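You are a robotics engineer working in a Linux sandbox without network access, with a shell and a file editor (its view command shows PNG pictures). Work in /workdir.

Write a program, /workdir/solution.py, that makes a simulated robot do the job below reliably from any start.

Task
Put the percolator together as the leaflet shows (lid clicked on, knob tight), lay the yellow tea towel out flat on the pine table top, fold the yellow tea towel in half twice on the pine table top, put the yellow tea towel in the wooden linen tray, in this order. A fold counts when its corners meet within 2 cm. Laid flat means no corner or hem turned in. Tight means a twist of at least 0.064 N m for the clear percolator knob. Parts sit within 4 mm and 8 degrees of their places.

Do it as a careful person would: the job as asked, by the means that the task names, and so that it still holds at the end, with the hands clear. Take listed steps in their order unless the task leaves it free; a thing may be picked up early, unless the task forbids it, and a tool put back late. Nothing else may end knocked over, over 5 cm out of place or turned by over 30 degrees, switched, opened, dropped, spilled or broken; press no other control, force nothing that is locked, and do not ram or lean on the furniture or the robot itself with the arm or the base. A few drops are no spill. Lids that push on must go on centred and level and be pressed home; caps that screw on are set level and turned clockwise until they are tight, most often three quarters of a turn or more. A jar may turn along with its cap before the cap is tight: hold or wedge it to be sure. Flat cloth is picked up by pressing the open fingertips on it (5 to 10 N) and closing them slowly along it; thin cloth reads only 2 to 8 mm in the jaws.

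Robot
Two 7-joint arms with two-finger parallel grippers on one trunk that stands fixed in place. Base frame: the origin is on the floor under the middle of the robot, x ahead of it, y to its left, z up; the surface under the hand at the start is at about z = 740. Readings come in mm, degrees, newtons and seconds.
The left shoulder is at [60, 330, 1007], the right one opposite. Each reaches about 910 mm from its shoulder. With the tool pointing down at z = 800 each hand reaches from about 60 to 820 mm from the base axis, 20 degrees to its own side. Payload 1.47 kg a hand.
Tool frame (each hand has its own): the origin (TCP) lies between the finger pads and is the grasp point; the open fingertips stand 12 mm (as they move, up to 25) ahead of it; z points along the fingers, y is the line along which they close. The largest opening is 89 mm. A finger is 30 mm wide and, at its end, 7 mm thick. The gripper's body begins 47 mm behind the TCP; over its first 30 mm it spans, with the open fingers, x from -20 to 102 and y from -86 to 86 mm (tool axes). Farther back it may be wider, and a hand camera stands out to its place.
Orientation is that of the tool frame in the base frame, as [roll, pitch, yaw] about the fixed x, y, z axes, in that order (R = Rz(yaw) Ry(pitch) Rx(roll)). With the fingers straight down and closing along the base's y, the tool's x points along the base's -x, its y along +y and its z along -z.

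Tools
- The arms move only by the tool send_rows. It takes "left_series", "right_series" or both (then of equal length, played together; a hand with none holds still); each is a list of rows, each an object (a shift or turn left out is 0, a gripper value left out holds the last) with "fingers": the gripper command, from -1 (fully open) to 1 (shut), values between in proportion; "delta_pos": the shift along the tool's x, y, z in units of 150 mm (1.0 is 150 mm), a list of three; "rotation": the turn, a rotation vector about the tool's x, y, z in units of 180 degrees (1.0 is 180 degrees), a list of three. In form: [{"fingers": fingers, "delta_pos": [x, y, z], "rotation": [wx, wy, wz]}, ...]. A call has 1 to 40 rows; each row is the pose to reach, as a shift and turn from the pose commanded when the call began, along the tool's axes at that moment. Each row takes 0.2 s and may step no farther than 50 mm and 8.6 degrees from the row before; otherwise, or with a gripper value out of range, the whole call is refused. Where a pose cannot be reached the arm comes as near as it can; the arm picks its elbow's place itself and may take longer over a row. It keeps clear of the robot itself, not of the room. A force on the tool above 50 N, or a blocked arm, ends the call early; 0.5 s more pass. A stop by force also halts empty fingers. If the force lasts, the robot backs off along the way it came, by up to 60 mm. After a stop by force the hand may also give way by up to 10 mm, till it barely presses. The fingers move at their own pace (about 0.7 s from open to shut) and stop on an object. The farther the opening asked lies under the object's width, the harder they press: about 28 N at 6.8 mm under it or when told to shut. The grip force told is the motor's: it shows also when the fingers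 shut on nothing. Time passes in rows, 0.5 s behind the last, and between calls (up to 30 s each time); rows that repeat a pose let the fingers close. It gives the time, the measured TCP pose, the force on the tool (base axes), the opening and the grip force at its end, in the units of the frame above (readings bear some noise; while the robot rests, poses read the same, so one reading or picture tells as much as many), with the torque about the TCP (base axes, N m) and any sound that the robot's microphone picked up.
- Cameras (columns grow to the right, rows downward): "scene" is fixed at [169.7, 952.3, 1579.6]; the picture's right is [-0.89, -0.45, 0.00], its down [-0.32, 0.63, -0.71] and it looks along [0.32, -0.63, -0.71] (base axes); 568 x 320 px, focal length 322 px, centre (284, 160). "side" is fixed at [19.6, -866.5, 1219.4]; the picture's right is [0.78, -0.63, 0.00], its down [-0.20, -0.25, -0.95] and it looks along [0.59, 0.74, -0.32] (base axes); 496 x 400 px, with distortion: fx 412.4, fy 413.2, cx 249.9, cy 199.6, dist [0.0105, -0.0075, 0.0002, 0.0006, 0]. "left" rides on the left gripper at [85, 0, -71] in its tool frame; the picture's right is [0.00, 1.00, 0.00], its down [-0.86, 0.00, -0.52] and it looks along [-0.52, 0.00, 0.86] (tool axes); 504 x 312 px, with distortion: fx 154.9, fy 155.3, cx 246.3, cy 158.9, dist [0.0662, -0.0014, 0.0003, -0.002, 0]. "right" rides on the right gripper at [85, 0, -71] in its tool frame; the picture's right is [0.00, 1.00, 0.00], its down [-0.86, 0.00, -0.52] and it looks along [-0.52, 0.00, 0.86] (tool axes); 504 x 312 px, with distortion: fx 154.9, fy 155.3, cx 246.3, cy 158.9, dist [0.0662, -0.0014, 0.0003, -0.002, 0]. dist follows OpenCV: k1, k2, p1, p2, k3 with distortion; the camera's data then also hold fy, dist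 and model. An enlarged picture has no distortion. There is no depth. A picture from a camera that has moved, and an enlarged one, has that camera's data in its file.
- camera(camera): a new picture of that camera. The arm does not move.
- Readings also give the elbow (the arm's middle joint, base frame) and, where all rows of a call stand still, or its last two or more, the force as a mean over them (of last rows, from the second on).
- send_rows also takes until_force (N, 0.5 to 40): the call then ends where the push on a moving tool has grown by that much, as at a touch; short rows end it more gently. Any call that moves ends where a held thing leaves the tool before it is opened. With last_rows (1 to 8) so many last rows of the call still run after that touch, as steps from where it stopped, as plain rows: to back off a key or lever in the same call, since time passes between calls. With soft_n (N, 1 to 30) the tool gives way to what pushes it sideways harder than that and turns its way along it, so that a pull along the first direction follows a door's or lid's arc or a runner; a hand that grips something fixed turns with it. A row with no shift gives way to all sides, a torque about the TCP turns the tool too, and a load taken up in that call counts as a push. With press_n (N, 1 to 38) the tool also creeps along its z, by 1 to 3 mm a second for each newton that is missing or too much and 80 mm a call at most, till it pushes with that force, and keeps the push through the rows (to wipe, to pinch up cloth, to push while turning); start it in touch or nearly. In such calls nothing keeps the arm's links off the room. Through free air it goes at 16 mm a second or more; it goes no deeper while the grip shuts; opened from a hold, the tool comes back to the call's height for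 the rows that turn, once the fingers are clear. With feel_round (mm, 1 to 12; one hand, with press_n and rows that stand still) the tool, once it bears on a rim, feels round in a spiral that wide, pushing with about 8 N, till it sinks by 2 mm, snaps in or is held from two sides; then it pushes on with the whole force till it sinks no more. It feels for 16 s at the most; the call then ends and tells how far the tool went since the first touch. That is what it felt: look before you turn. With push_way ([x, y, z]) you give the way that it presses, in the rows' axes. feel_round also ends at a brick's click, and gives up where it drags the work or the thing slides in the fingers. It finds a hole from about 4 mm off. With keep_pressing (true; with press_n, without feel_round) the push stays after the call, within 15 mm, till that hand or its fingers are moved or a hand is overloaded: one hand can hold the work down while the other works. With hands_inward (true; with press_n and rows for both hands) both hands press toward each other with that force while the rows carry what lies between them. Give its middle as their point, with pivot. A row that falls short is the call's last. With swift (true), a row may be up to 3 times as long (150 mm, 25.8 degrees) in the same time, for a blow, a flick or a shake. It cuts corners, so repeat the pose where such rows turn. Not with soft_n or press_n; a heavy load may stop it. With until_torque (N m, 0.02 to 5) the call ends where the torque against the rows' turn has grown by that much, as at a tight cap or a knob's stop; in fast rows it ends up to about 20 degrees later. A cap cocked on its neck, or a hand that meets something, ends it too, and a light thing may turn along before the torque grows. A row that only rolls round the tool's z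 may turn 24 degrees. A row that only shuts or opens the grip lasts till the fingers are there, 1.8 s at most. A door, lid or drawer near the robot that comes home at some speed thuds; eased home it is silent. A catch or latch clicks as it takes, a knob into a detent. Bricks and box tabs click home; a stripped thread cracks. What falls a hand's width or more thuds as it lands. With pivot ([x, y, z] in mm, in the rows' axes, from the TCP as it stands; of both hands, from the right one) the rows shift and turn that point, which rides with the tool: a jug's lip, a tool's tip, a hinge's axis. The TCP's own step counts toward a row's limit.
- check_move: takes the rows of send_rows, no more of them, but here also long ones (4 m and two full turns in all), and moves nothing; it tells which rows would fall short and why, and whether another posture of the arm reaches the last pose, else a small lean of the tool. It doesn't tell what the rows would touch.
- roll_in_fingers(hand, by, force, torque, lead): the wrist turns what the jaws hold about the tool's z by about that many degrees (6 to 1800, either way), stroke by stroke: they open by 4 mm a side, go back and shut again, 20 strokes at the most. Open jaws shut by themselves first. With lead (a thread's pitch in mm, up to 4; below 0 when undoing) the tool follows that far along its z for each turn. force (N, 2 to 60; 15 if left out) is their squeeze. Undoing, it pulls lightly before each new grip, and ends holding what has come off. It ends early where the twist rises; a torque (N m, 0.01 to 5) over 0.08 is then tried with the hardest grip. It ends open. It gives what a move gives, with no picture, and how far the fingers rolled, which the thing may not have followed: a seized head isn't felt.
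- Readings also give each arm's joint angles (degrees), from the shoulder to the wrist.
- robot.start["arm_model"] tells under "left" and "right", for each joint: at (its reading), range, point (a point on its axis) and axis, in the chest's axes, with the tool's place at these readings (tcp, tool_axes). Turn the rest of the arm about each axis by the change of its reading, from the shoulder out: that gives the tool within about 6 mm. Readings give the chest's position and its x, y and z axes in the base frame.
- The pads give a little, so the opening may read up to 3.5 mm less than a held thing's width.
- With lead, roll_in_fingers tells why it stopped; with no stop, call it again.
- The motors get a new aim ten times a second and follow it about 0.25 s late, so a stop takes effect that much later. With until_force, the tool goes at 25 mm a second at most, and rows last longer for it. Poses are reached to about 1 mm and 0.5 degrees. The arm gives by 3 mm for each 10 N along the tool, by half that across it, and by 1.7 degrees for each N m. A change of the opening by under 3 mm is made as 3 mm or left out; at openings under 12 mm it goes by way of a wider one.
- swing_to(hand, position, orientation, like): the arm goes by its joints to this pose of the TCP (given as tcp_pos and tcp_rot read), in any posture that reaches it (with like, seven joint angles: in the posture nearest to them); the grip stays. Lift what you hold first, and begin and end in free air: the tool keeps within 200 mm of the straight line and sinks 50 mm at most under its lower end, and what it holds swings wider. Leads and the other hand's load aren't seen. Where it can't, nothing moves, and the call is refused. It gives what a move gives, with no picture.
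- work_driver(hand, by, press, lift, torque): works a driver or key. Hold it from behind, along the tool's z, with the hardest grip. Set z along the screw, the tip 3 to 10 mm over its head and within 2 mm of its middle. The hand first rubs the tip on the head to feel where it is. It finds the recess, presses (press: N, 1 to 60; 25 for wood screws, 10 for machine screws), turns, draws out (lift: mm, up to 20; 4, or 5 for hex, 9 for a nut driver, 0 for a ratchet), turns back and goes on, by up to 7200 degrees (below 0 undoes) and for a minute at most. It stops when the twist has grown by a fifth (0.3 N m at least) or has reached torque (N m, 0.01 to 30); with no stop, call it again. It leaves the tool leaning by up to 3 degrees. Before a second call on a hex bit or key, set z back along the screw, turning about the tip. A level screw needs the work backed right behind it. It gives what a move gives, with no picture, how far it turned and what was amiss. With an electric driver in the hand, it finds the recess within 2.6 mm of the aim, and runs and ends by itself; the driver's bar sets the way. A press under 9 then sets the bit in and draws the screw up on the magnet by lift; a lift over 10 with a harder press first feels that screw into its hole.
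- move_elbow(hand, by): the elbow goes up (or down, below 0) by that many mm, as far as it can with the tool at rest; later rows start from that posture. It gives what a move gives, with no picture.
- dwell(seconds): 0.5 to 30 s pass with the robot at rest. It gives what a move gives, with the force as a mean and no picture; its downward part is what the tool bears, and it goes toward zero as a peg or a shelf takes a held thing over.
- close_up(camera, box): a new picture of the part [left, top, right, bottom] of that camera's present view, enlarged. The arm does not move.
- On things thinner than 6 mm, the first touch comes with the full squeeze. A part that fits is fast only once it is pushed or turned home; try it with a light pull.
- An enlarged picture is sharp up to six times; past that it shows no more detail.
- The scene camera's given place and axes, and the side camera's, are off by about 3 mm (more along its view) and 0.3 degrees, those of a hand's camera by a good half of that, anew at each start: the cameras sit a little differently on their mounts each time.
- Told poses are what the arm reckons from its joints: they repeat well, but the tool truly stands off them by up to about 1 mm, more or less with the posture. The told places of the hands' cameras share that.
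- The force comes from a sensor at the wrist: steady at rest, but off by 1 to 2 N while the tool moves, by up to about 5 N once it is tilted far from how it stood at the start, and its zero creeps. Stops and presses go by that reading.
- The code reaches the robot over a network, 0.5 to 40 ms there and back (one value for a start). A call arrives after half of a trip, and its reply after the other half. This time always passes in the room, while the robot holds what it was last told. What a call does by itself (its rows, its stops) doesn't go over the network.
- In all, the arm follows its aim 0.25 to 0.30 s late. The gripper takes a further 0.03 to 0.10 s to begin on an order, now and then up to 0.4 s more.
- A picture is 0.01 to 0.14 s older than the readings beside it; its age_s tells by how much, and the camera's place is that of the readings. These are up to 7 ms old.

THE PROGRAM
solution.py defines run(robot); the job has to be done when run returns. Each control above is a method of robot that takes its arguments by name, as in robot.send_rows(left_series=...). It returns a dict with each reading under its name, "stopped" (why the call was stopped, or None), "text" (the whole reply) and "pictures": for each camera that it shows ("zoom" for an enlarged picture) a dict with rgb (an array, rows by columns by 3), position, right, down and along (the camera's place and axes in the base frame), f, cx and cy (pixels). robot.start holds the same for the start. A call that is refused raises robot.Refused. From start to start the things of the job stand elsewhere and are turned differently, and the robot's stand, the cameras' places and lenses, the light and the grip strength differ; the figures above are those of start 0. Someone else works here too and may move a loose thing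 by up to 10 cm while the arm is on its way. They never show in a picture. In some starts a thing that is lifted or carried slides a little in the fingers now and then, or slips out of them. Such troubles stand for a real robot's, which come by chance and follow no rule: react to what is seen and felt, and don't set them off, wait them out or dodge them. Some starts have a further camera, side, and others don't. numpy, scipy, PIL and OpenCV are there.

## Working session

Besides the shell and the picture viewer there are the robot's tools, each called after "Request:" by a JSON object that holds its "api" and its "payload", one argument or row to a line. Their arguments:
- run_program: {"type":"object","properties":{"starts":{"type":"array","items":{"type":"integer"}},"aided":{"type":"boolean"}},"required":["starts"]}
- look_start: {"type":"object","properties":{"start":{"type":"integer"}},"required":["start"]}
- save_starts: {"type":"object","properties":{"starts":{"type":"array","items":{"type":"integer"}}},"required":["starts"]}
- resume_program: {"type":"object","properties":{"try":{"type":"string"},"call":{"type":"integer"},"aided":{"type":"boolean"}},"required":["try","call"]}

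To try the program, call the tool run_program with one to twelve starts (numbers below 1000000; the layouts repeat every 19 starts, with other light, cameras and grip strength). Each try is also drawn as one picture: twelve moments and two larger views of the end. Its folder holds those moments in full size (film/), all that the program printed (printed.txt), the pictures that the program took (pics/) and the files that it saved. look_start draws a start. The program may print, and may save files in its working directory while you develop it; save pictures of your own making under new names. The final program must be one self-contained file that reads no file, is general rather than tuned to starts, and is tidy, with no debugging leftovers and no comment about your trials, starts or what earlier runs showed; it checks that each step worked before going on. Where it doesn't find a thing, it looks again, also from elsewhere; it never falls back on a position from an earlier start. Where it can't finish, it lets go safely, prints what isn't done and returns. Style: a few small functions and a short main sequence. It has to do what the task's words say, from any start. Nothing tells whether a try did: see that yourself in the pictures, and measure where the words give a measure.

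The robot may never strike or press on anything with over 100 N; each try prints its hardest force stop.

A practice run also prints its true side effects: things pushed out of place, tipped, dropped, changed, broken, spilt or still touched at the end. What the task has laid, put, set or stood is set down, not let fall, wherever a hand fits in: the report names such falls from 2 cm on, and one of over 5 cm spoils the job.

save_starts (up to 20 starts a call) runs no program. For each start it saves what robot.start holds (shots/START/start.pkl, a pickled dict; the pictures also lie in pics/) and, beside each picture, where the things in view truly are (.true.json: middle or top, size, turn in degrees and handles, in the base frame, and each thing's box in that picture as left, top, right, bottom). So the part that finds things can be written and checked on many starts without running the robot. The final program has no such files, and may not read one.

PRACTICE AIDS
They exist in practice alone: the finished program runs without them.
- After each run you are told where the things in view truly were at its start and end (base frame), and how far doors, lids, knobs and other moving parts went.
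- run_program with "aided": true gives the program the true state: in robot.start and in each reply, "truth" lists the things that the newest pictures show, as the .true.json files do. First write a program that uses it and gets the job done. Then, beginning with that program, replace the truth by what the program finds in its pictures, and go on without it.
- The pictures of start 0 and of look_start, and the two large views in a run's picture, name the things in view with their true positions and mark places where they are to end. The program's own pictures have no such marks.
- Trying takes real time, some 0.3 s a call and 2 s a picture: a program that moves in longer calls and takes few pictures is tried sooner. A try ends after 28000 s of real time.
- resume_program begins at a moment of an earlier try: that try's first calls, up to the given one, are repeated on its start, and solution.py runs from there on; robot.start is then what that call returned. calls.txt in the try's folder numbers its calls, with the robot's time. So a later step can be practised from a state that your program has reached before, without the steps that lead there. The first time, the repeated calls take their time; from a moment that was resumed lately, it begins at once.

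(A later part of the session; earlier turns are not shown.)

View /workdir/m0.png

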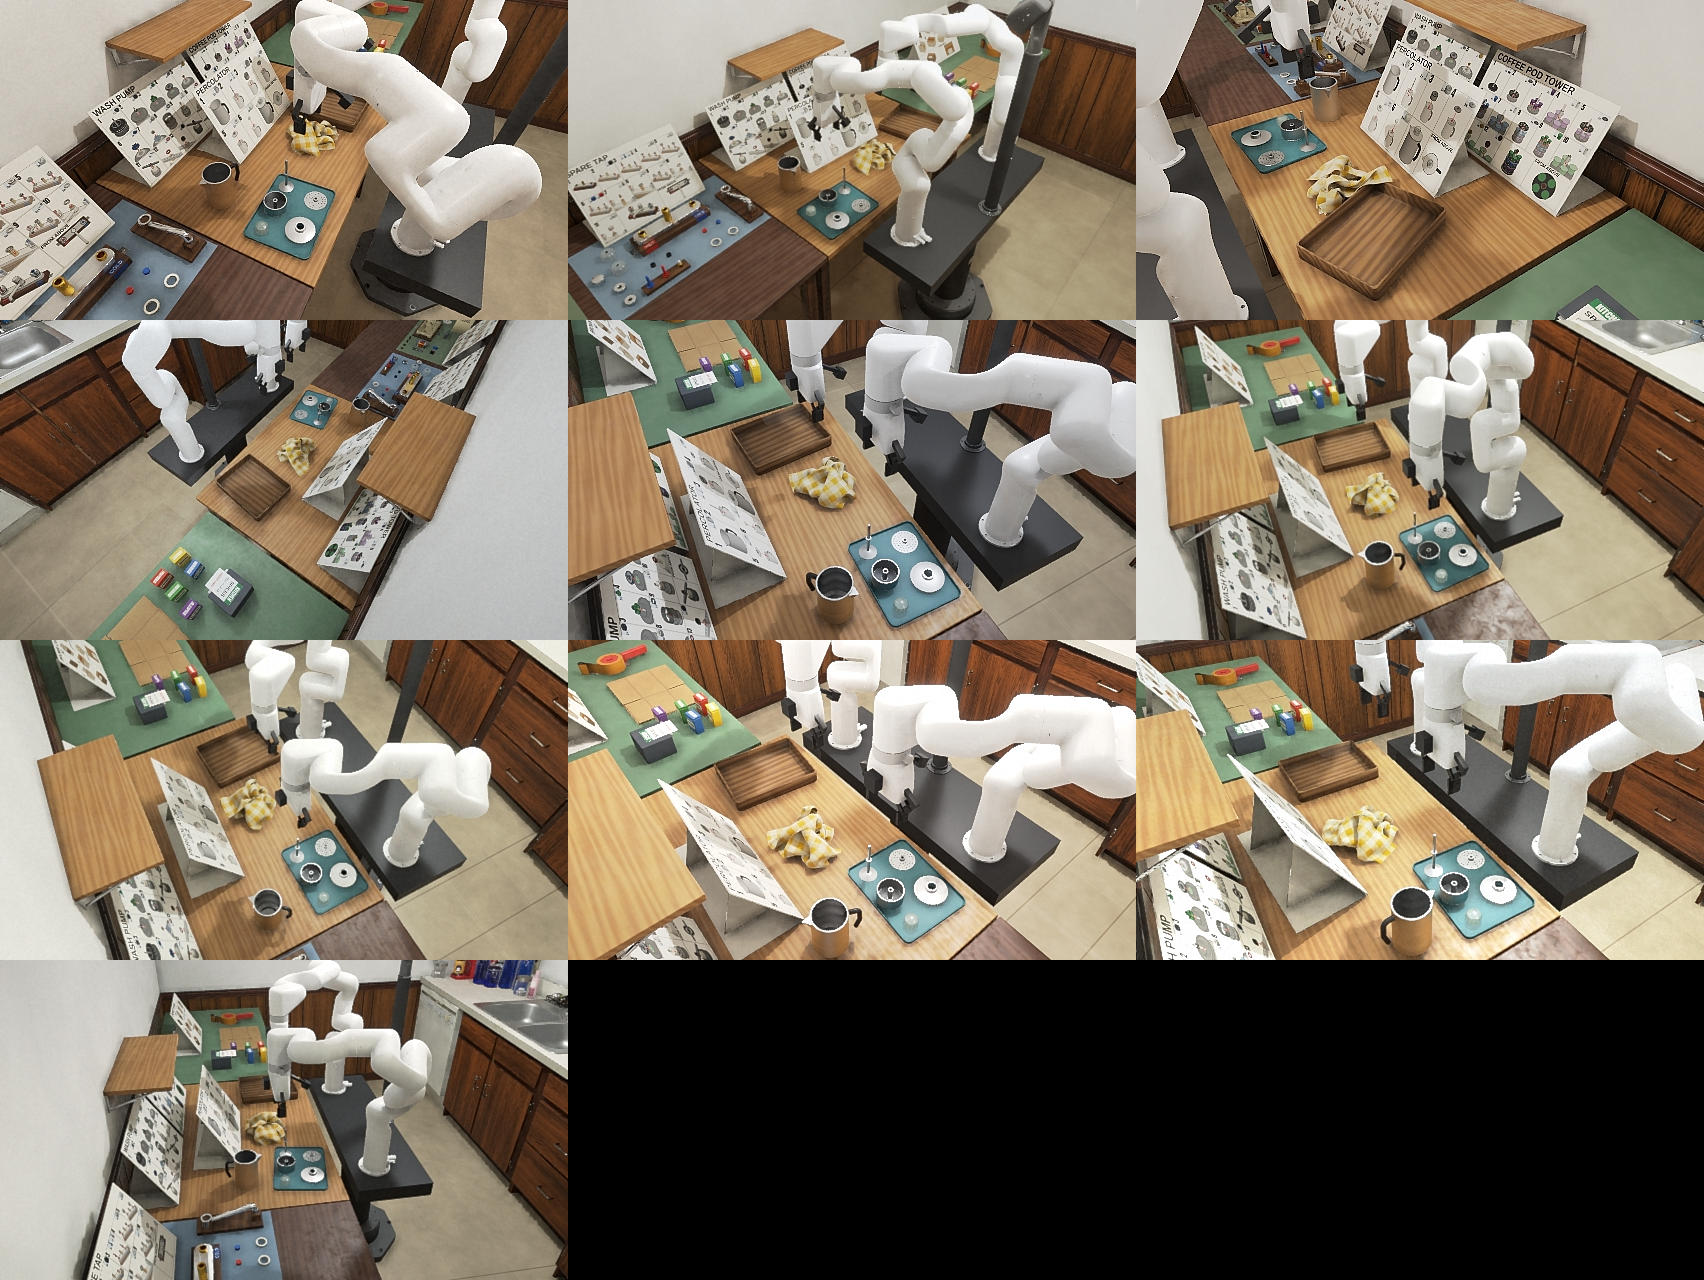

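View /workdir/m1.png

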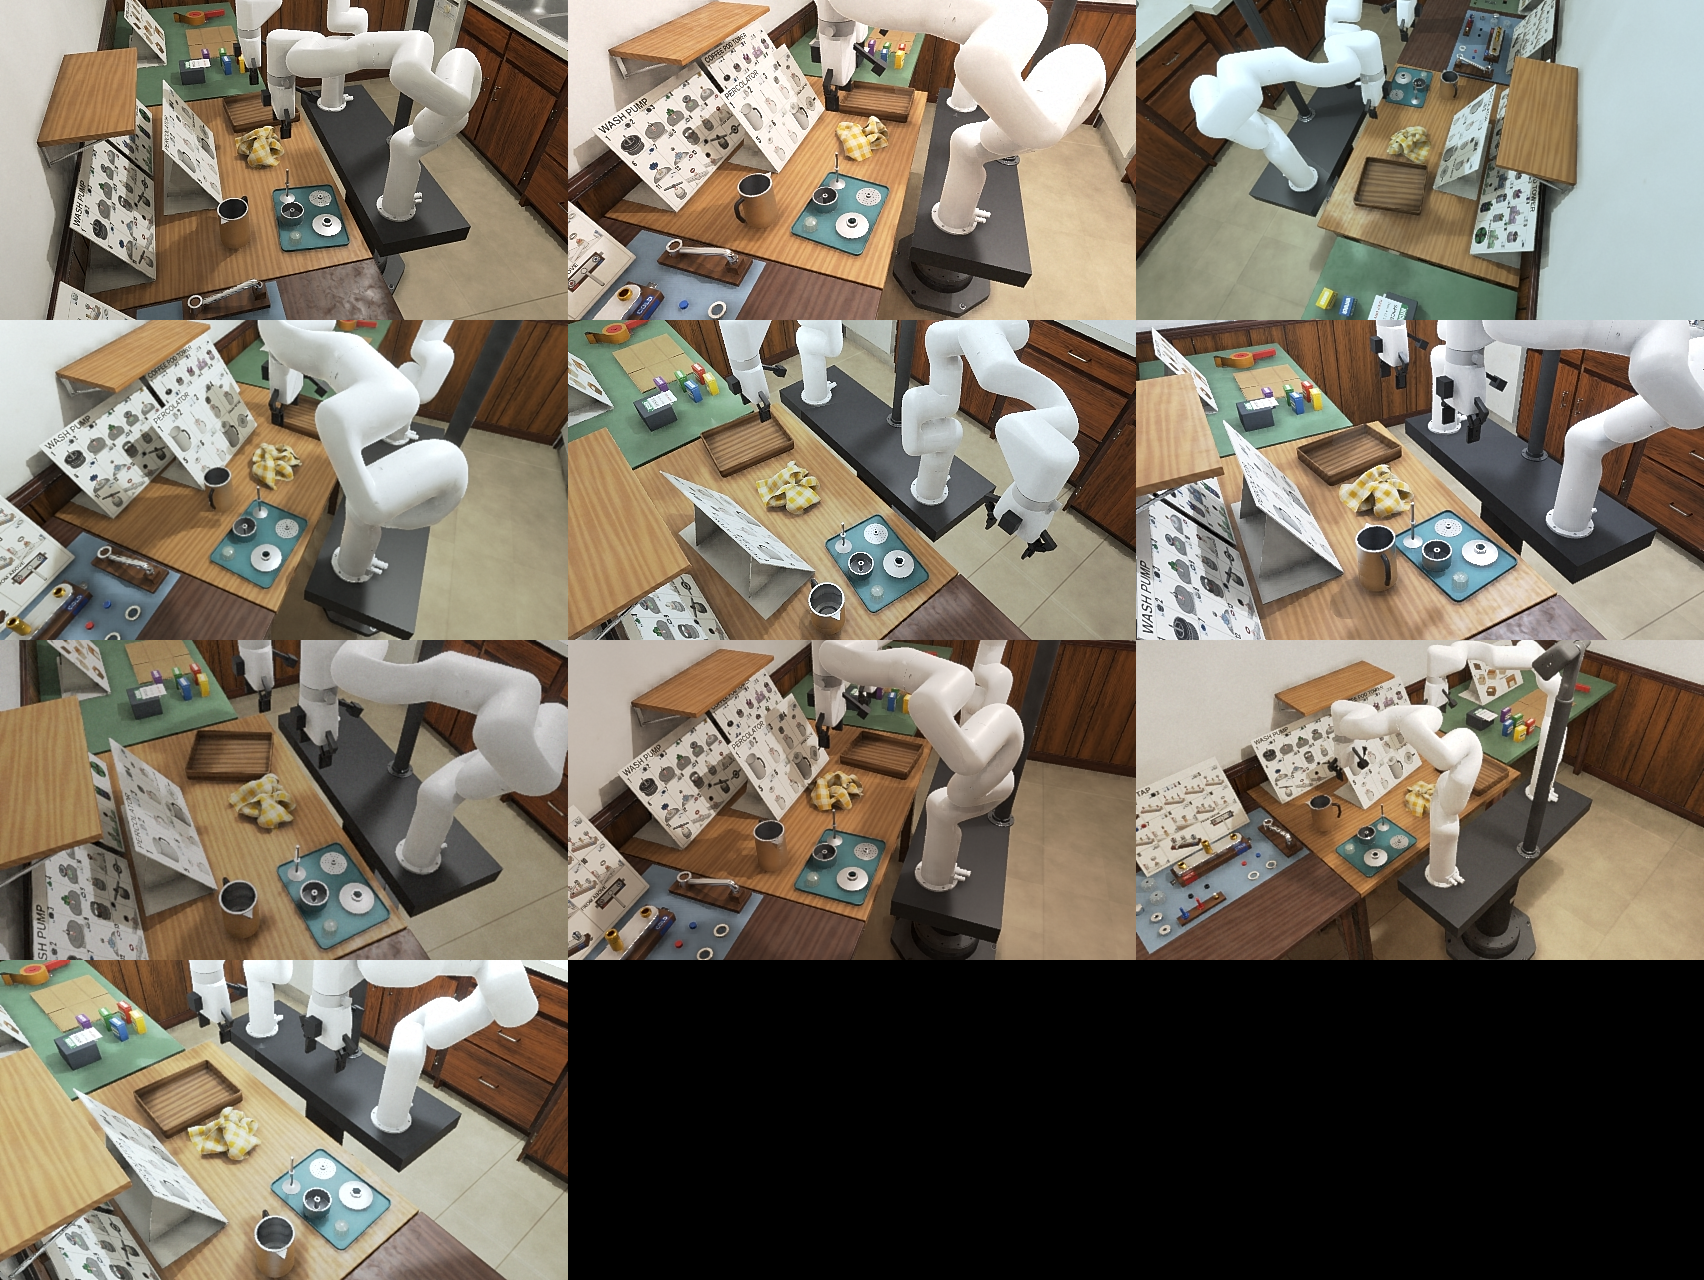

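```bash
cd /workdir; python3 -c "
import pickle,numpy as np,json,glob
for s in range(20):
    T={}
    for f in glob.glob(f'shots/{s}/pics/*.true.json'):
        for t in json.load(open(f))['things']: T[t['name']]=t
    def g(n):
        t=T.get(n)
        if not t: return None
        c=t.get('centre',t.get('top'))
        return (int(c[0]),int(c[1]),int(t.get('yaw',0)))
    print(s,'table',g('pine table top'),'pot',g('percolator pot'),'drain',g('draining tray'),'towel',g('yellow tea towel'),'linen',g('linen box'),'leaf',g('percolator leaflet'))
"; python3 -c "import mujoco; print(mujoco.__version__)"
cat > solution.py <<'E'
import numpy as np
def proj(p,X):
    d=np.array(X,float)-p['position']
    z=d@p['along']
    return np.array([p['cx']+p['f']*(d@p['right'])/z,p['cy']+p['f']*(d@p['down'])/z])
def run(robot):
    s=robot.start
    T={t['name']:t for t in s['truth']} if isinstance(s['truth'],list) else s['truth']
    print(s['truth'])
    for cam in ('scene','side'):
        p=s['pictures'][cam]
        for n,w in (('percolator leaflet',60),('percolator pot',30),('pump stem',30),('grounds basket',24),('percolator lid',24),('clear percolator knob',20),('spreader plate',24),('yellow tea towel',60)):
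            if n not in T: continue
            u=proj(p,T[n]['centre'])
            try:
                r=robot.close_up(camera=cam,box=[int(u[0]-w*1.4),int(u[1]-w),int(u[0]+w*1.4),int(u[1]+w)])
                print(cam,n,r['text'],{k:(v.shape if k=='rgb' else v) for k,v in r['pictures']['zoom'].items()})
            except robot.Refused as e: print(cam,n,e)
E
```

```text
0 table (670, 98, 90) pot (642, 453, -110) drain (415, 415, -87) towel (495, 66, 0) linen (506, -154, -92) leaf (770, 98, -90)
1 table None pot (595, 433, -15) drain (343, 405, -94) towel (445, 68, 0) linen (448, -256, -82) leaf (660, 111, -95)
2 table (620, -52, 90) pot (570, 303, 85) drain (373, 225, -85) towel (436, -98, 0) linen (427, -305, -66) leaf None
3 table (670, -2, 90) pot (641, 378, 130) drain (406, 315, -80) towel (508, -11, 0) linen (453, -307, -97) leaf None
4 table (670, -2, 90) pot (597, 314, -53) drain (387, 310, -92) towel (431, -59, 0) linen (485, -324, -85) leaf (766, -23, -91)
5 table (620, 98, 90) pot (557, 432, 156) drain (341, 420, -88) towel (452, 87, 0) linen (436, -236, -94) leaf (714, 105, -89)
6 table (620, -52, 90) pot (581, 331, 137) drain (343, 265, -89) towel (452, -98, 0) linen (396, -347, -86) leaf (687, -55, -92)
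7 table (620, -2, 90) pot (583, 284, 156) drain (343, 286, -94) towel (450, -7, 0) linen (399, -338, -98) leaf (697, -21, -93)
8 table (620, -2, 90) pot (560, 366, 5) drain (340, 311, -92) towel (485, 4, 0) linen (447, -363, -91) leaf (690, -3, -86)
9 table (620, -2, 90) pot (585, 344, 6) drain (358, 294, -99) towel (461, 15, 0) linen (409, -358, -88) leaf (676, 32, -93)
10 table (620, -2, 90) pot (586, 320, -130) drain (349, 300, -96) towel (428, -73, 0) linen (379, -332, -85) leaf (700, -25, -92)
11 table (620, 98, 90) pot (592, 484, 75) drain (373, 390, -96) towel (403, 50, 0) linen (406, -227, -90) leaf (713, 83, -91)
12 table (620, -2, 90) pot (561, 339, -48) drain (344, 338, -87) towel (452, -18, 0) linen (452, -253, -83) leaf (720, -2, -90)
13 table (620, 48, 90) pot (539, 284, 103) drain (346, 364, -95) towel (446, 49, 0) linen (421, -290, -97) leaf (720, 48, -90)
14 table (620, 98, 90) pot (592, 458, -95) drain (378, 416, -97) towel (423, 42, 0) linen (430, -255, -97) leaf (670, 143, -80)
15 table (670, -2, 90) pot (606, 266, 86) drain (405, 271, -81) towel (463, -31, 0) linen (463, -290, -79) leaf None
16 table (620, -2, 90) pot (595, 311, -80) drain (345, 335, -87) towel (385, -25, 0) linen (416, -283, -116) leaf (720, -2, -90)
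17 table (620, 48, 90) pot (551, 424, -40) drain (337, 380, -89) towel (483, 62, 0) linen (386, -236, -96) leaf (696, 47, -93)
18 table None pot (590, 469, -137) drain (344, 405, -89) towel (401, 71, 0) linen (378, -229, -92) leaf (667, 105, -82)
19 table (670, 98, 90) pot (642, 453, -110) drain (415, 415, -87) towel (495, 66, 0) linen (506, -154, -92) leaf (770, 98, -90)
3.10.0
```

Request:
{"api": "run_program", "payload": {
  "starts": [2],
  "aided": true
}}

```text
start 2: the program ran to its end; ended at 0 s after 14 calls; force stops 0; side effects: none; picture: runs/002_start2/film.png
truly, at the start (base frame, mm): percolator pot middle [570.0, 303.0, 802.0], turned 85.0 degrees; pump stem middle [438.0, 140.0, 808.0], turned -85.0 degrees; grounds basket middle [427.0, 232.0, 764.0], turned -85.0 degrees; spreader plate middle [327.0, 146.0, 750.0], turned -85.0 degrees; percolator lid middle [321.0, 271.0, 756.0], turned -85.0 degrees; clear percolator knob middle [423.0, 321.0, 758.0], turned -85.0 degrees; yellow tea towel middle [436.0, -98.0, 770.0], its own corners [[349.0, -153.0, 741.0], [428.0, -42.0, 741.0], [373.0, -4.0, 741.0], [545.0, -186.0, 781.0]], 19% lying open; pine table top top [620.0, -52.0, 740.0], turned 90.0 degrees; linen box top [427.0, -305.0, 746.0], turned -66.0 degrees; draining tray middle [373.0, 225.0, 746.0], turned -85.0 degrees; wooden linen tray middle [427.0, -305.0, 762.0], turned -66.0 degrees
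truly, at the end (base frame, mm): percolator pot middle [570.0, 303.0, 802.0], turned 85.0 degrees; pump stem middle [438.0, 140.0, 808.0], turned -85.0 degrees; grounds basket middle [427.0, 232.0, 764.0], turned -85.0 degrees; spreader plate middle [327.0, 146.0, 750.0], turned -85.0 degrees; percolator lid middle [321.0, 271.0, 756.0], turned -85.0 degrees; clear percolator knob middle [423.0, 321.0, 758.0], turned -85.0 degrees; yellow tea towel middle [436.0, -98.0, 770.0], its own corners [[349.0, -153.0, 741.0], [428.0, -42.0, 741.0], [373.0, -4.0, 741.0], [545.0, -186.0, 781.0]], 19% lying open; pine table top top [620.0, -52.0, 740.0], turned 90.0 degrees; linen box top [427.0, -305.0, 746.0], turned -66.0 degrees; draining tray middle [373.0, 225.0, 746.0], turned -85.0 degrees; wooden linen tray middle [427.0, -305.0, 762.0], turned -66.0 degrees
.3, -971. , 1497.1]), 'right': array([ 0.8377, -0.5461,  0.    ]), 'down': array([-0.3177, -0.4874, -0.8133]), 'along': array([ 0.4441,  0.6814, -0.5818]), 'f': 1172.3, 'cx': 492.0, 'cy': 98.7, 'age_s': 0.074, 'rgb': (320, 568, 3)}
side percolator pot 5.91 times; it has an f, cx and cy of its own {'position': array([ -80.4,  900.3, 1162.1]), 'right': array([-0.8201, -0.5722,  0.    ]), 'down': array([-0.1968,  0.2821, -0.939 ]), 'along': array([ 0.5373, -0.7701, -0.344 ]), 'f': 2850.6, 'cx': 837.9, 'cy': 70.9, 'age_s': 0.068, 'rgb': (394, 496, 3)}
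side pump stem 5.90 times; it has an f, cx and cy of its own {'position': array([ -80.4,  900.3, 1162.1]), 'right': array([-0.8201, -0.5722,  0.    ]), 'down': array([-0.1968,  0.2821, -0.939 ]), 'along': array([ 0.5373, -0.7701, -0.344 ]), 'f': 2847.9, 'cx': 223.7, 'cy': 153.4, 'age_s': 0.088, 'rgb': (394, 496, 3)}
side grounds basket 7.40 times; it has an f, cx and cy of its own {'position': array([ -80.4,  900.3, 1162.1]), 'right': array([-0.8201, -0.5722,  0.    ]), 'down': array([-0.1968,  0.2821, -0.939 ]), 'along': array([ 0.5373, -0.7701, -0.344 ]), 'f': 3572.8, 'cx': 384.1, 'cy': -130.9, 'age_s': 0.098, 'rgb': (394, 496, 3)}
side percolator lid 7.40 times; it has an f, cx and cy of its own {'position': array([ -80.4,  900.3, 1162.1]), 'right': array([-0.8201, -0.5722,  0.    ]), 'down': array([-0.1968,  0.2821, -0.939 ]), 'along': array([ 0.5373, -0.7701, -0.344 ]), 'f': 3572.8, 'cx': 117.7, 'cy': -330.2, 'age_s': 0.108, 'rgb': (394, 496, 3)}
side clear percolator knob 8.85 times; it has an f, cx and cy of its own {'position': array([ -80.4,  900.3, 1162.1]), 'right': array([-0.8201, -0.5722,  0.    ]), 'down': array([-0.1968,  0.2821, -0.939 ]), 'along': array([ 0.5373, -0.7701, -0.344 ]), 'f': 4271.8, 'cx': 654.1, 'cy': -380.5, 'age_s': 0.061, 'rgb': (394, 496, 3)}
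side spreader plate 7.40 times; it has an f, cx and cy of its own {'position': array([ -80.4,  900.3, 1162.1]), 'right': array([-0.8201, -0.5722,  0.    ]), 'down': array([-0.1968,  0.2821, -0.939 ]), 'along': array([ 0.5373, -0.7701, -0.344 ]), 'f': 3572.8, 'cx': -119.2, 'cy': -152.9, 'age_s': 0.071, 'rgb': (394, 496, 3)}
side yellow tea towel 2.96 times; it has an f, cx and cy of its own {'position': array([ -80.4,  900.3, 1162.1]), 'right': array([-0.8201, -0.5722,  0.    ]), 'down': array([-0.1968,  0.2821, -0.939 ]), 'along': array([ 0.5373, -0.7701, -0.344 ]), 'f': 1426.7, 'cx': 70.5, 'cy': 216.5, 'age_s': 0.091, 'rgb': (394, 496, 3)}
```

```bash
cd /workdir; ls -R runs | head -70; cat runs/002_start2/calls.txt; head -c 1500 runs/002_start2/printed.txt; python3 -c "
from PIL import Image
import glob
fs=sorted(glob.glob('runs/002_start2/pics/*zoom*.png'))
print(fs)
W=Image.new('RGB',(568*4,400*4))
for i,f in enumerate(fs):
    W.paste(Image.open(f).convert('RGB'),((i%4)*568,(i//4)*400))
W.save('m0.png')
"
```

```text
runs:
002_start2

runs/002_start2:
calls.txt
film
film.png
pics
printed.txt
solution.py

runs/002_start2/film:
00_0s.png
01_0s.png
02_0s.png
03_0s.png
04_0s.png
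05_0s.png
06_0s.png
07_0s.png
08_0s.png
09_0s.png
10_0s.png
11_0s.png

runs/002_start2/pics:
000_left.json
000_left.png
000_right.json
000_right.png
000_scene.json
000_scene.png
000_side.json
000_side.png
001_zoom.json
001_zoom.png
002_zoom.json
002_zoom.png
003_zoom.json
003_zoom.png
004_zoom.json
004_zoom.png
005_zoom.json
005_zoom.png
006_zoom.json
006_zoom.png
007_zoom.json
007_zoom.png
008_zoom.json
008_zoom.png
009_zoom.json
009_zoom.png
010_zoom.json
010_zoom.png
011_zoom.json
011_zoom.png
012_zoom.json
012_zoom.png
013_zoom.json
013_zoom.png
014_zoom.json
014_zoom.png
1 0.0 s close_up
2 0.1 s close_up
3 0.1 s close_up
4 0.1 s close_up
5 0.1 s close_up
6 0.1 s close_up
7 0.1 s close_up
8 0.1 s close_up
9 0.1 s close_up
10 0.2 s close_up
11 0.2 s close_up
12 0.2 s close_up
13 0.2 s close_up
14 0.2 s close_up
[{'name': 'percolator pot', 'centre': [570.0, 303.0, 802.0], 'size': [145.0, 92.0, 125.0], 'yaw': 85.0, 'tilt': 0, 'foot_top_z': [740.0, 865.0]}, {'name': 'pump stem', 'centre': [438.0, 140.0, 808.0], 'size': [50.0, 50.0, 128.0], 'yaw': -85.0, 'tilt': 0, 'foot_top_z': [744.0, 872.0]}, {'name': 'grounds basket', 'centre': [427.0, 232.0, 764.0], 'size': [73.0, 73.0, 40.0], 'yaw': -85.0, 'tilt': 0, 'foot_top_z': [744.0, 784.0]}, {'name': 'spreader plate', 'centre': [327.0, 146.0, 750.0], 'size': [75.0, 75.0, 12.0], 'yaw': -85.0, 'tilt': 0, 'foot_top_z': [744.0, 756.0]}, {'name': 'percolator lid', 'centre': [321.0, 271.0, 756.0], 'size': [90.0, 90.0, 25.0], 'yaw': -85.0, 'tilt': 0, 'foot_top_z': [744.0, 769.0]}, {'name': 'clear percolator knob', 'centre': [423.0, 321.0, 758.0], 'size': [41.0, 41.0, 29.0], 'yaw': -85.0, 'tilt': 0, 'foot_top_z': [744.0, 773.0]}, {'name': 'yellow tea towel', 'centre': [436.0, -98.0, 770.0], 'corners': [[362.0, -173.0, 753.0], [545.0,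 -186.0, 781.0], [490.0, -15.0, 760.0], [373.0, -4.0, 741.0]], 'top_z': 823.0, 'own_corners': [[349.0, -153.0, 741.0], [428.0, -42.0, 741.0], [373.0, -4.0, 741.0], [545.0, -186.0, 781.0]], 'lies_open': 0.19}, {'name': 'pine table top', 'top': [620.0, -52.0, 740.0], 'size': [995.0, 810.0], 'yaw': 90.0}, {'name': 'linen box', 'top': [427.0, -305.0, 746.0], 'size': [213.0, 273.0], 'yaw': -66.0}, {'name': 'draining tray', 'centre': [373.0, 225.0, 746.0], 'size': [270.0, 210.0, 12.0], 'yaw': -85.0, 'tilt': 0, 'foot_top_z': [7['runs/002_start2/pics/001_zoom.png', 'runs/002_start2/pics/002_zoom.png', 'runs/002_start2/pics/003_zoom.png', 'runs/002_start2/pics/004_zoom.png', 'runs/002_start2/pics/005_zoom.png', 'runs/002_start2/pics/006_zoom.png', 'runs/002_start2/pics/007_zoom.png', 'runs/002_start2/pics/008_zoom.png', 'runs/002_start2/pics/009_zoom.png', 'runs/002_start2/pics/010_zoom.png', 'runs/002_start2/pics/011_zoom.png', 'runs/002_start2/pics/012_zoom.png', 'runs/002_start2/pics/013_zoom.png', 'runs/002_start2/pics/014_zoom.png']
```

View /workdir/m0.png

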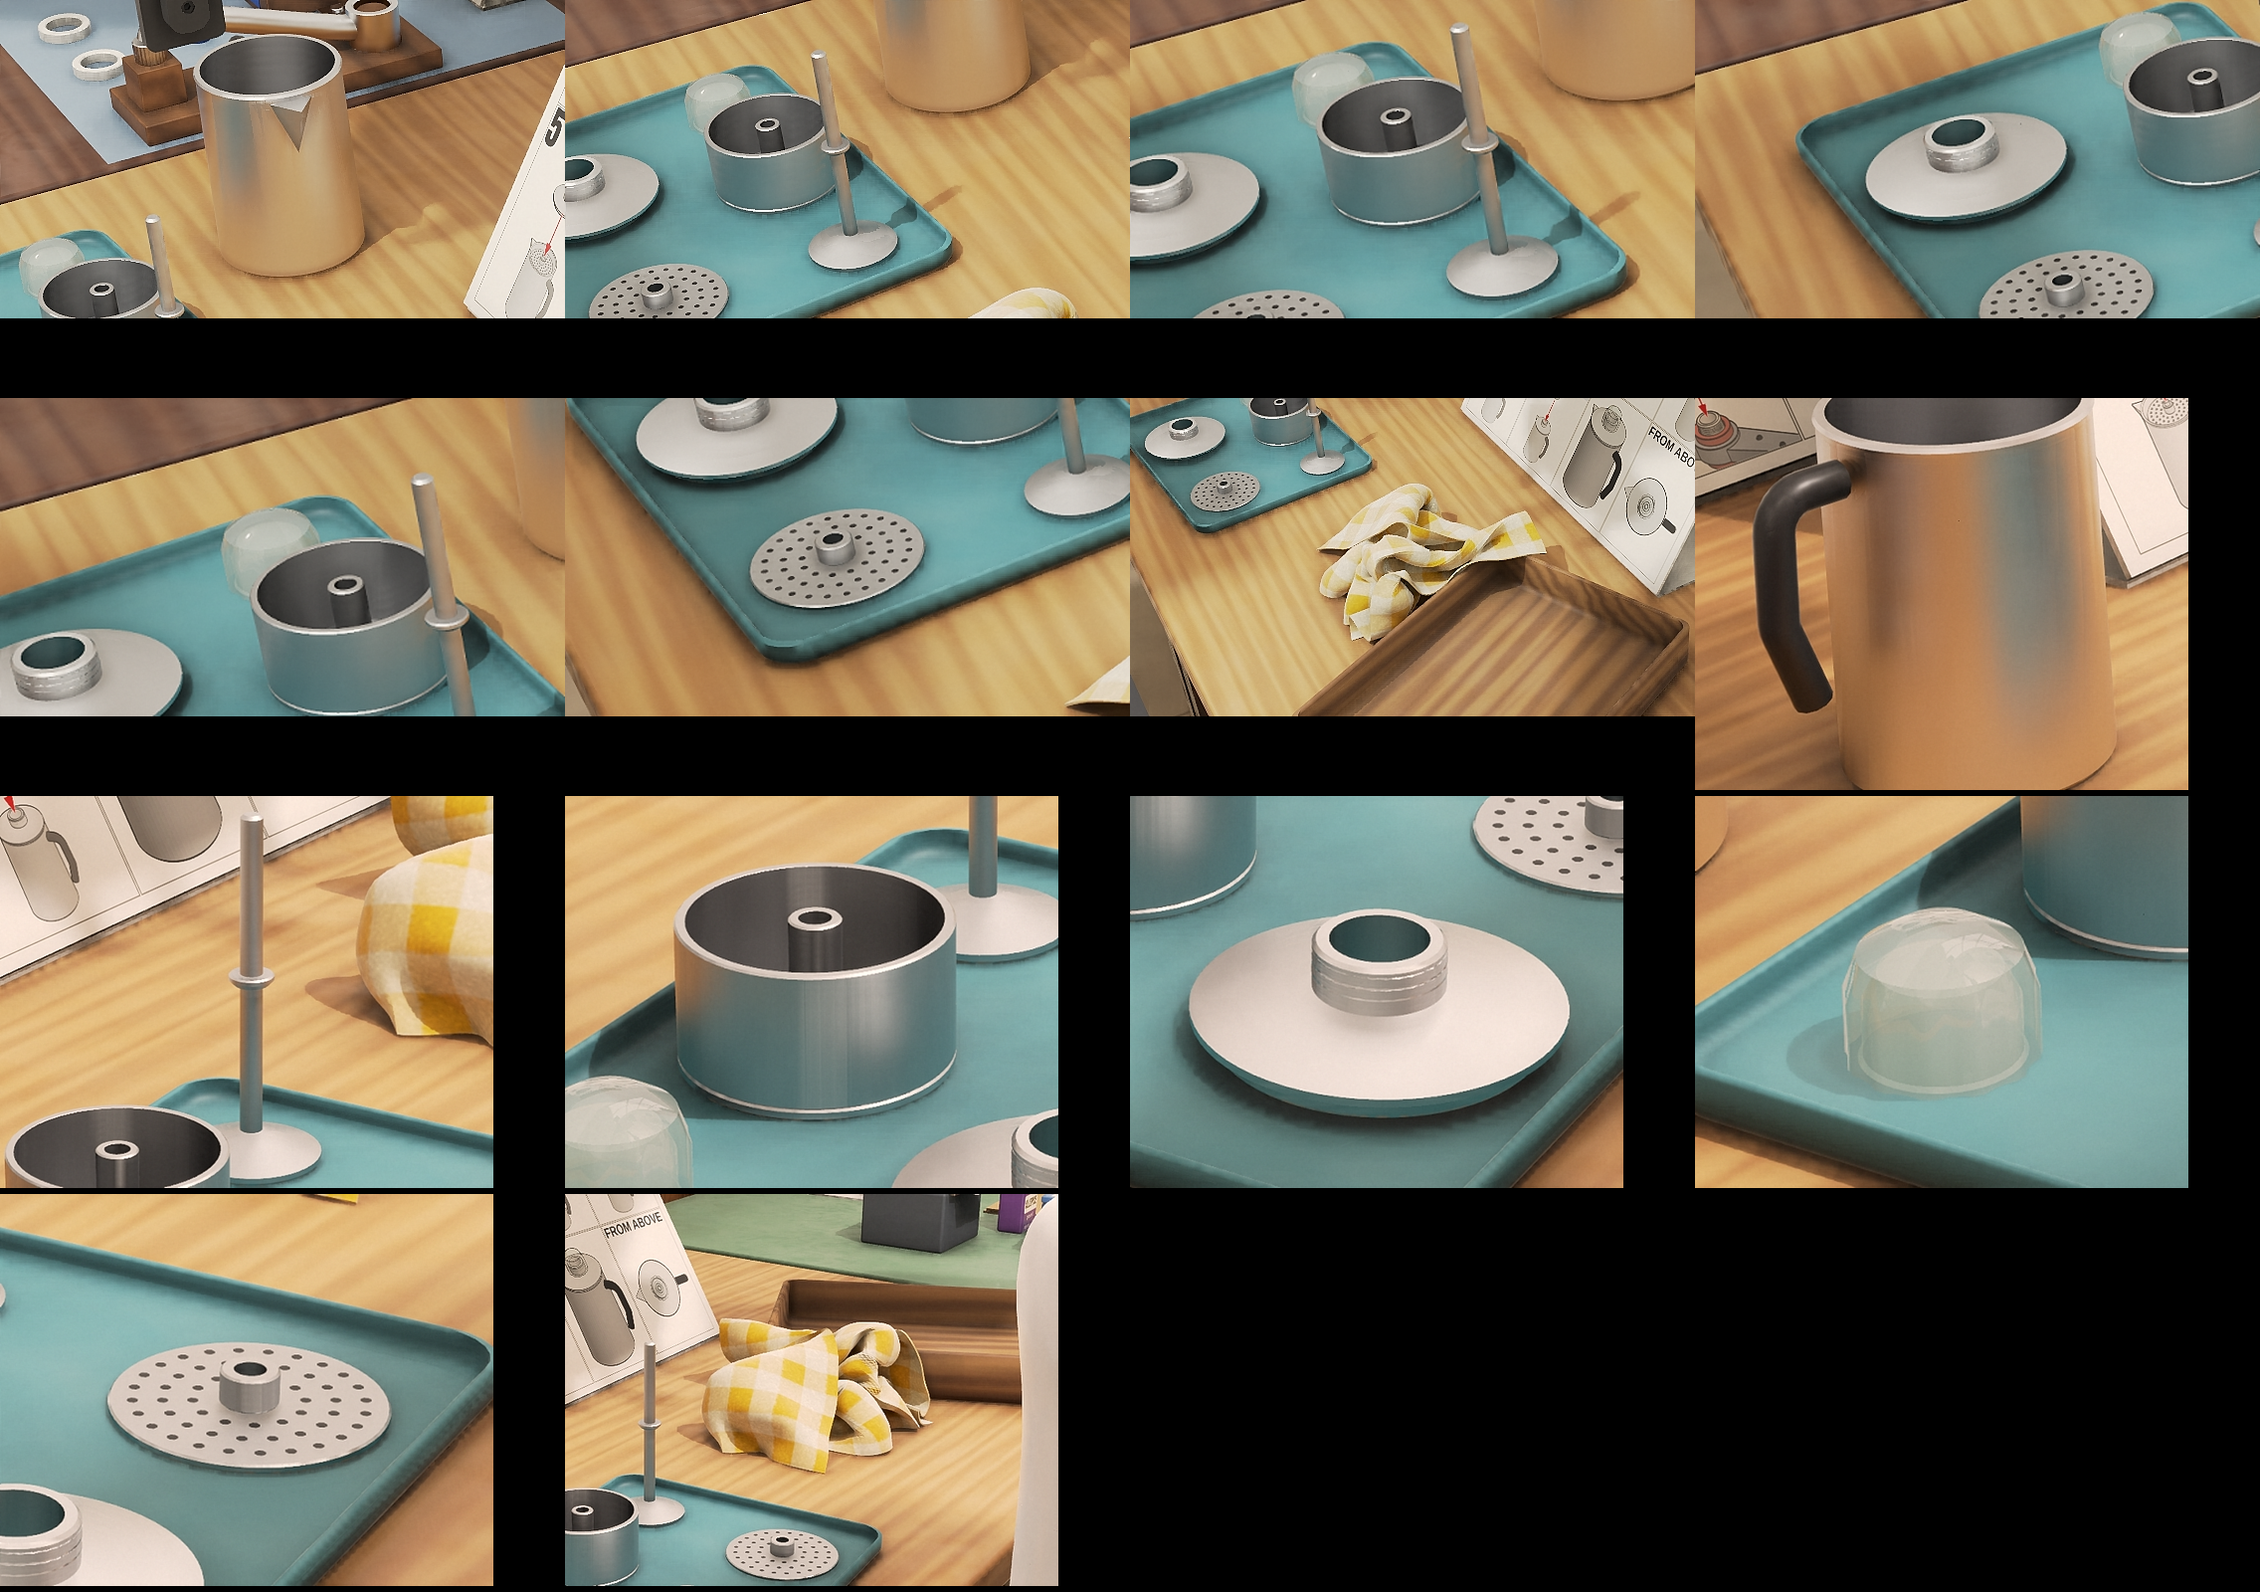

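```bash
mkdir -p /workdir/dev; cd /workdir; cat > dev/lib0.py <<'E'
import numpy as np, cv2, time, pickle
from scipy.spatial.transform import Rotation as Rot
def down(yaw=0.0, pitch=0.0, roll=0.0):
    """tool pointing down, turned by yaw; pitch>0 leans the fingers forward"""
    return Rot.from_euler('z',yaw,degrees=True).as_matrix()@Rot.from_euler('y',-pitch,degrees=True).as_matrix()@Rot.from_euler('x',roll,degrees=True).as_matrix()@np.diag([-1.,1,-1])
def fing(gap): return float(np.clip(1-2*gap/89.0,-1,1))
class Bot:
    def __init__(s,robot):
        s.r=robot; s.last=robot.start
        if 'left_tcp_pos' not in s.last: s.last=robot.dwell(seconds=0.5)
    def pos(s,h): return np.array(s.last[h+'_tcp_pos'],float)
    def rot(s,h): return Rot.from_euler('xyz',s.last[h+'_tcp_rot'],degrees=True).as_matrix()
    def force(s,h): return np.array(s.last[h+'_contact_force'],float)
    def gap(s,h): return s.last[h+'_finger_gap']
    def rows(s,h,poses):
        p0,R0=s.pos(h),s.rot(h); out=[]
        for p,R,g in poses:
            row={'delta_pos':(R0.T@(np.array(p)-p0)/150).tolist(),'rotation':(Rot.from_matrix(R0.T@R).as_rotvec()/np.pi).tolist()}
            if g is not None: row['fingers']=fing(g)
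            out.append(row)
        return out
    def play(s,paths,**kw):
        n=len(next(iter(paths.values())))
        for i in range(0,n,40):
            s.last=s.r.send_rows(**{h+'_series':s.rows(h,p[i:i+40]) for h,p in paths.items()},**kw)
            if s.last['stopped']: print('STOP',s.last['stopped']); break
        return s.last
    def go(s,step=40,turn=8,hold=0,kw={},**goals):
        """goals: hand=(p,R,gap)"""
        n=1; G={}
        for h,g in goals.items():
            p,R,gap=(list(g)+[None,None])[:3]
            p=s.pos(h) if p is None else np.array(p,float); R=s.rot(h) if R is None else R
            rv=Rot.from_matrix(s.rot(h).T@R).as_rotvec()
            n=max(n,int(np.ceil(np.linalg.norm(p-s.pos(h))/step)),int(np.ceil(np.degrees(np.linalg.norm(rv))/turn)))
            G[h]=(p,rv,gap)
        paths={h:[(s.pos(h)+(p-s.pos(h))*min(1,k/n),s.rot(h)@Rot.from_rotvec(rv*min(1,k/n)).as_matrix(),gap) for k in range(1,n+1+hold)] for h,(p,rv,gap) in G.items()}
        return s.play(paths,**kw)
    def grip(s,h,gap,n=1):
        s.last=s.r.send_rows(**{h+'_series':[{'fingers':fing(gap)}]*n}); return s.last
    def cam(s,c): return s.r.camera(camera=c)['pictures'][c]
    def zoom(s,c,box): return s.r.close_up(camera=c,box=[int(round(b)) for b in box])['pictures']['zoom']
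    def zoom_at(s,c,X,size,p=None):
        p=p or s.cam(c); u=proj(p,X); z=(np.array(X)-p['position'])@p['along']; w=p['f']*size/z/2
        H,W=p['rgb'].shape[:2]; a=W/H
        return s.zoom(c,[max(0,u[0]-w*a),max(0,u[1]-w),min(W,u[0]+w*a),min(H,u[1]+w)])
    def say(s,tag,h):
        print(tag,'t',s.last['t'],h,s.last[h+'_tcp_pos'],s.last[h+'_tcp_rot'],'F',s.last[h+'_contact_force'],'T',s.last[h+'_ft_torque'],'gap',s.gap(h),s.last[h+'_gripper_force'],s.last['stopped'])
def proj(p,X):
    d=np.array(X,float)-p['position']; z=d@p['along']
    x=d@p['right']/z; y=d@p['down']/z
    if 'dist' in p:
        k1,k2,p1,p2,k3=p['dist']; r2=x*x+y*y; g=1+k1*r2+k2*r2*r2+k3*r2**3
        x,y=x*g+2*p1*x*y+p2*(r2+2*x*x),y*g+p1*(r2+2*y*y)+2*p2*x*y
    return np.stack([p['cx']+p['f']*x,p['cy']+p.get('fy',p['f'])*y],-1)
def truth(r): return {t['name']:t for t in r['truth']}
E
cat > dev/e1.py <<'E'
def run(robot):
    b=Bot(robot); T=truth(robot.start)
    L=np.array(T['percolator leaflet']['centre']); P=np.array(T['percolator pot']['centre']); C=np.array(T['yellow tea towel']['centre'])
    t0=time.time()
    r=b.go(right=([L[0]-200,L[1],1000],down(0,25)),left=([P[0]-20,P[1],1000],down(0,-31)))
    print(r['text'],r.keys(),r['pictures'].keys(),time.time()-t0)
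    p=b.cam('right')
    for dy in (-100,100):
        b.zoom_at('right',L+[0,dy,0],300,p)
    b.go(left=([P[0]+35,P[1],960],down(0,-31)))
    p=b.cam('left'); print(p['position'])
    b.zoom_at('left',[P[0],P[1],744],140,p)
    b.go(left=([400,400,1100],down()),right=([C[0],C[1],960],down()))
    b.zoom_at('right',C,260)
    b.go(right=([C[0],C[1],775],down(),60))
    b.say('down','right')
    b.grip('right',0); b.say('shut','right')
    t0=time.time()
    b.go(right=([C[0]-50,C[1],1150],down()),step=25); b.say('up','right'); print(time.time()-t0)
    r=robot.camera(camera='side'); print(truth(r).get('yellow tea towel'))
    b.zoom_at('side',[C[0]-50,C[1],980],450)
    b.zoom_at('scene',[C[0]-50,C[1],980],450)
E
cat dev/lib0.py dev/e1.py > solution.py
```

```text
(no output)
```

Request:
{"api": "run_program", "payload": {
  "starts": [0],
  "aided": true
}}

```text
start 0: the program ran to its end; ended at 17 s after 18 calls; force stops 0; side effects: check towel is still touched; picture: runs/003_start0/film.png
truly, at the start (base frame, mm): percolator pot middle [642.0, 453.0, 802.0], turned -110.0 degrees; pump stem middle [478.0, 328.0, 808.0], turned -87.0 degrees; grounds basket middle [470.0, 421.0, 764.0], turned -87.0 degrees; spreader plate middle [367.0, 337.0, 750.0], turned -87.0 degrees; percolator lid middle [365.0, 462.0, 756.0], turned -87.0 degrees; clear percolator knob middle [468.0, 510.0, 758.0], turned -87.0 degrees; yellow tea towel middle [495.0, 66.0, 764.0], its own corners [[411.0, -12.0, 741.0], [472.0, 118.0, 741.0], [432.0, 136.0, 741.0], [576.0, -43.0, 741.0]], 21% lying open; pine table top top [670.0, 98.0, 740.0], turned 90.0 degrees; linen box top [506.0, -154.0, 746.0], turned -92.0 degrees; wooden linen tray middle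 [506.0, -154.0, 762.0], turned -92.0 degrees; draining tray middle [415.0, 415.0, 746.0], turned -87.0 degrees; percolator leaflet middle [770.0, 98.0, 873.0], turned -90.0 degrees
truly, at the end (base frame, mm): percolator pot middle [642.0, 453.0, 802.0], turned -110.0 degrees; pump stem middle [478.0, 328.0, 808.0], turned -87.0 degrees; grounds basket middle [470.0, 421.0, 764.0], turned -87.0 degrees; spreader plate middle [367.0, 337.0, 750.0], turned -87.0 degrees; percolator lid middle [365.0, 462.0, 756.0], turned -87.0 degrees; clear percolator knob middle [468.0, 510.0, 758.0], turned -87.0 degrees; yellow tea towel middle [441.0, 62.0, 1073.0], its own corners [[331.0, 32.0, 1043.0], [417.0, 78.0, 876.0], [392.0, 58.0, 1056.0], [459.0, 17.0, 996.0]], 13% lying open; pine table top top [670.0, 98.0, 740.0], turned 90.0 degrees; linen box top [506.0, -154.0, 746.0], turned -92.0 degrees; draining tray middle [415.0, 415.0, 746.0], turned -87.0 degrees
t: 2.3
left_tcp_pos: [598.0, 440.3, 1007.8]
left_tcp_rot: [-179.8, -27.5, -179.9]
left_contact_force: [0.4, -1.1, 0.7]
left_ft_torque: [0.14, 0.02, -0.06]
left_finger_gap: 88.9
left_gripper_force: 0.2
left_joint angles: [156.4, -62.7, -107.6, 26.2, -60.4, 134.5, -176.3]
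left_elbow: [325.0, 391.1, 1127.1]
left hand out of reach, approached as far as the arm can: row 7 (row 7: joint 7 at its end (1 is at the shoulder); short by 28.0 mm and 4.0 degrees)
right_tcp_pos: [570.0, 98.7, 1000.1]
right_tcp_rot: [179.9, 24.7, 180.0]
right_contact_force: [0.1, 0.4, 0.1]
right_ft_torque: [-0.05, 0.02, -0.02]
right_finger_gap: 88.9
right_gripper_force: 0.0
right_joint angles: [35.9, 25.2, 11.6, 84.9, -27.4, 55.3, -121.6]
right_elbow: [193.0, -221.1, 1250.1]
left joints allow a turn about the tool's z of: [0.0, -360.0]
right joints allow a turn about the tool's z of: [340.0, -60.0]
chest position: [0.2, -0.2, 1007.0]
chest axes: [[1.0, 0.0, -0.0001], [0.0, 1.0, 0.0001], [0.0001, -0.0001, 1.0]] dict_keys(['stopped', 'text', 't', 'left_tcp_pos', 'left_tcp_rot', 'left_contact_force', 'left_ft_torque', 'left_finger_gap', 'left_gripper_force', 'left_joint angles', 'left_elbow', 'left hand out of reach, approached as far as the arm can', 'right_tcp_pos', 'right_tcp_rot', 'right_contact_force', 'right_ft_torque', 'right_finger_gap', 'right_gripper_force', 'right_joint angles', 'right_elbow', "left joints allow a turn about the tool's z of", "right joints allow a turn about the tool's z of", 'chest position', 'chest axes', 'truth', 'pictures']) dict_keys([]) 1.8725910186767578
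[ 555.3  439.8 1108.5]
down t 7.7 right [495.0, 65.8, 774.9] [-180.0, 0.1, -179.9] F [0.7, 0.4, 0.9] T [-0.02, 0.12, 0.0] gap 59.8 0.2 None
shut t 13.2 right [495.7, 66.3, 775.9] [-180.0, 0.3, 180.0] F [0.6, 0.2, 1.8] T [0.02, 0.04, 0.01] gap 5.9 8.2 None
up t 17.1 right [445.3, 66.2, 1149.1] [-179.9, 0.0, -179.9] F [0.6, -0.5, -0.5] T [0.06, 0.09, 0.01] gap 4.5 27.3 None
16.891836881637573
{'name': 'yellow tea towel', 'centre': [441.0, 62.0, 1073.0], 'corners': [[329.0, 63.0, 1084.0], [380.0, 10.0, 1099.0], [550.0, 43.0, 1083.0], [502.0, 128.0, 996.0]], 'top_z': 1171.0, 'own_corners': [[337.0, 35.0, 1040.0], [420.0, 74.0, 876.0], [392.0, 58.0, 1056.0], [460.0, 20.0, 996.0]], 'lies_open': 0.12}
```

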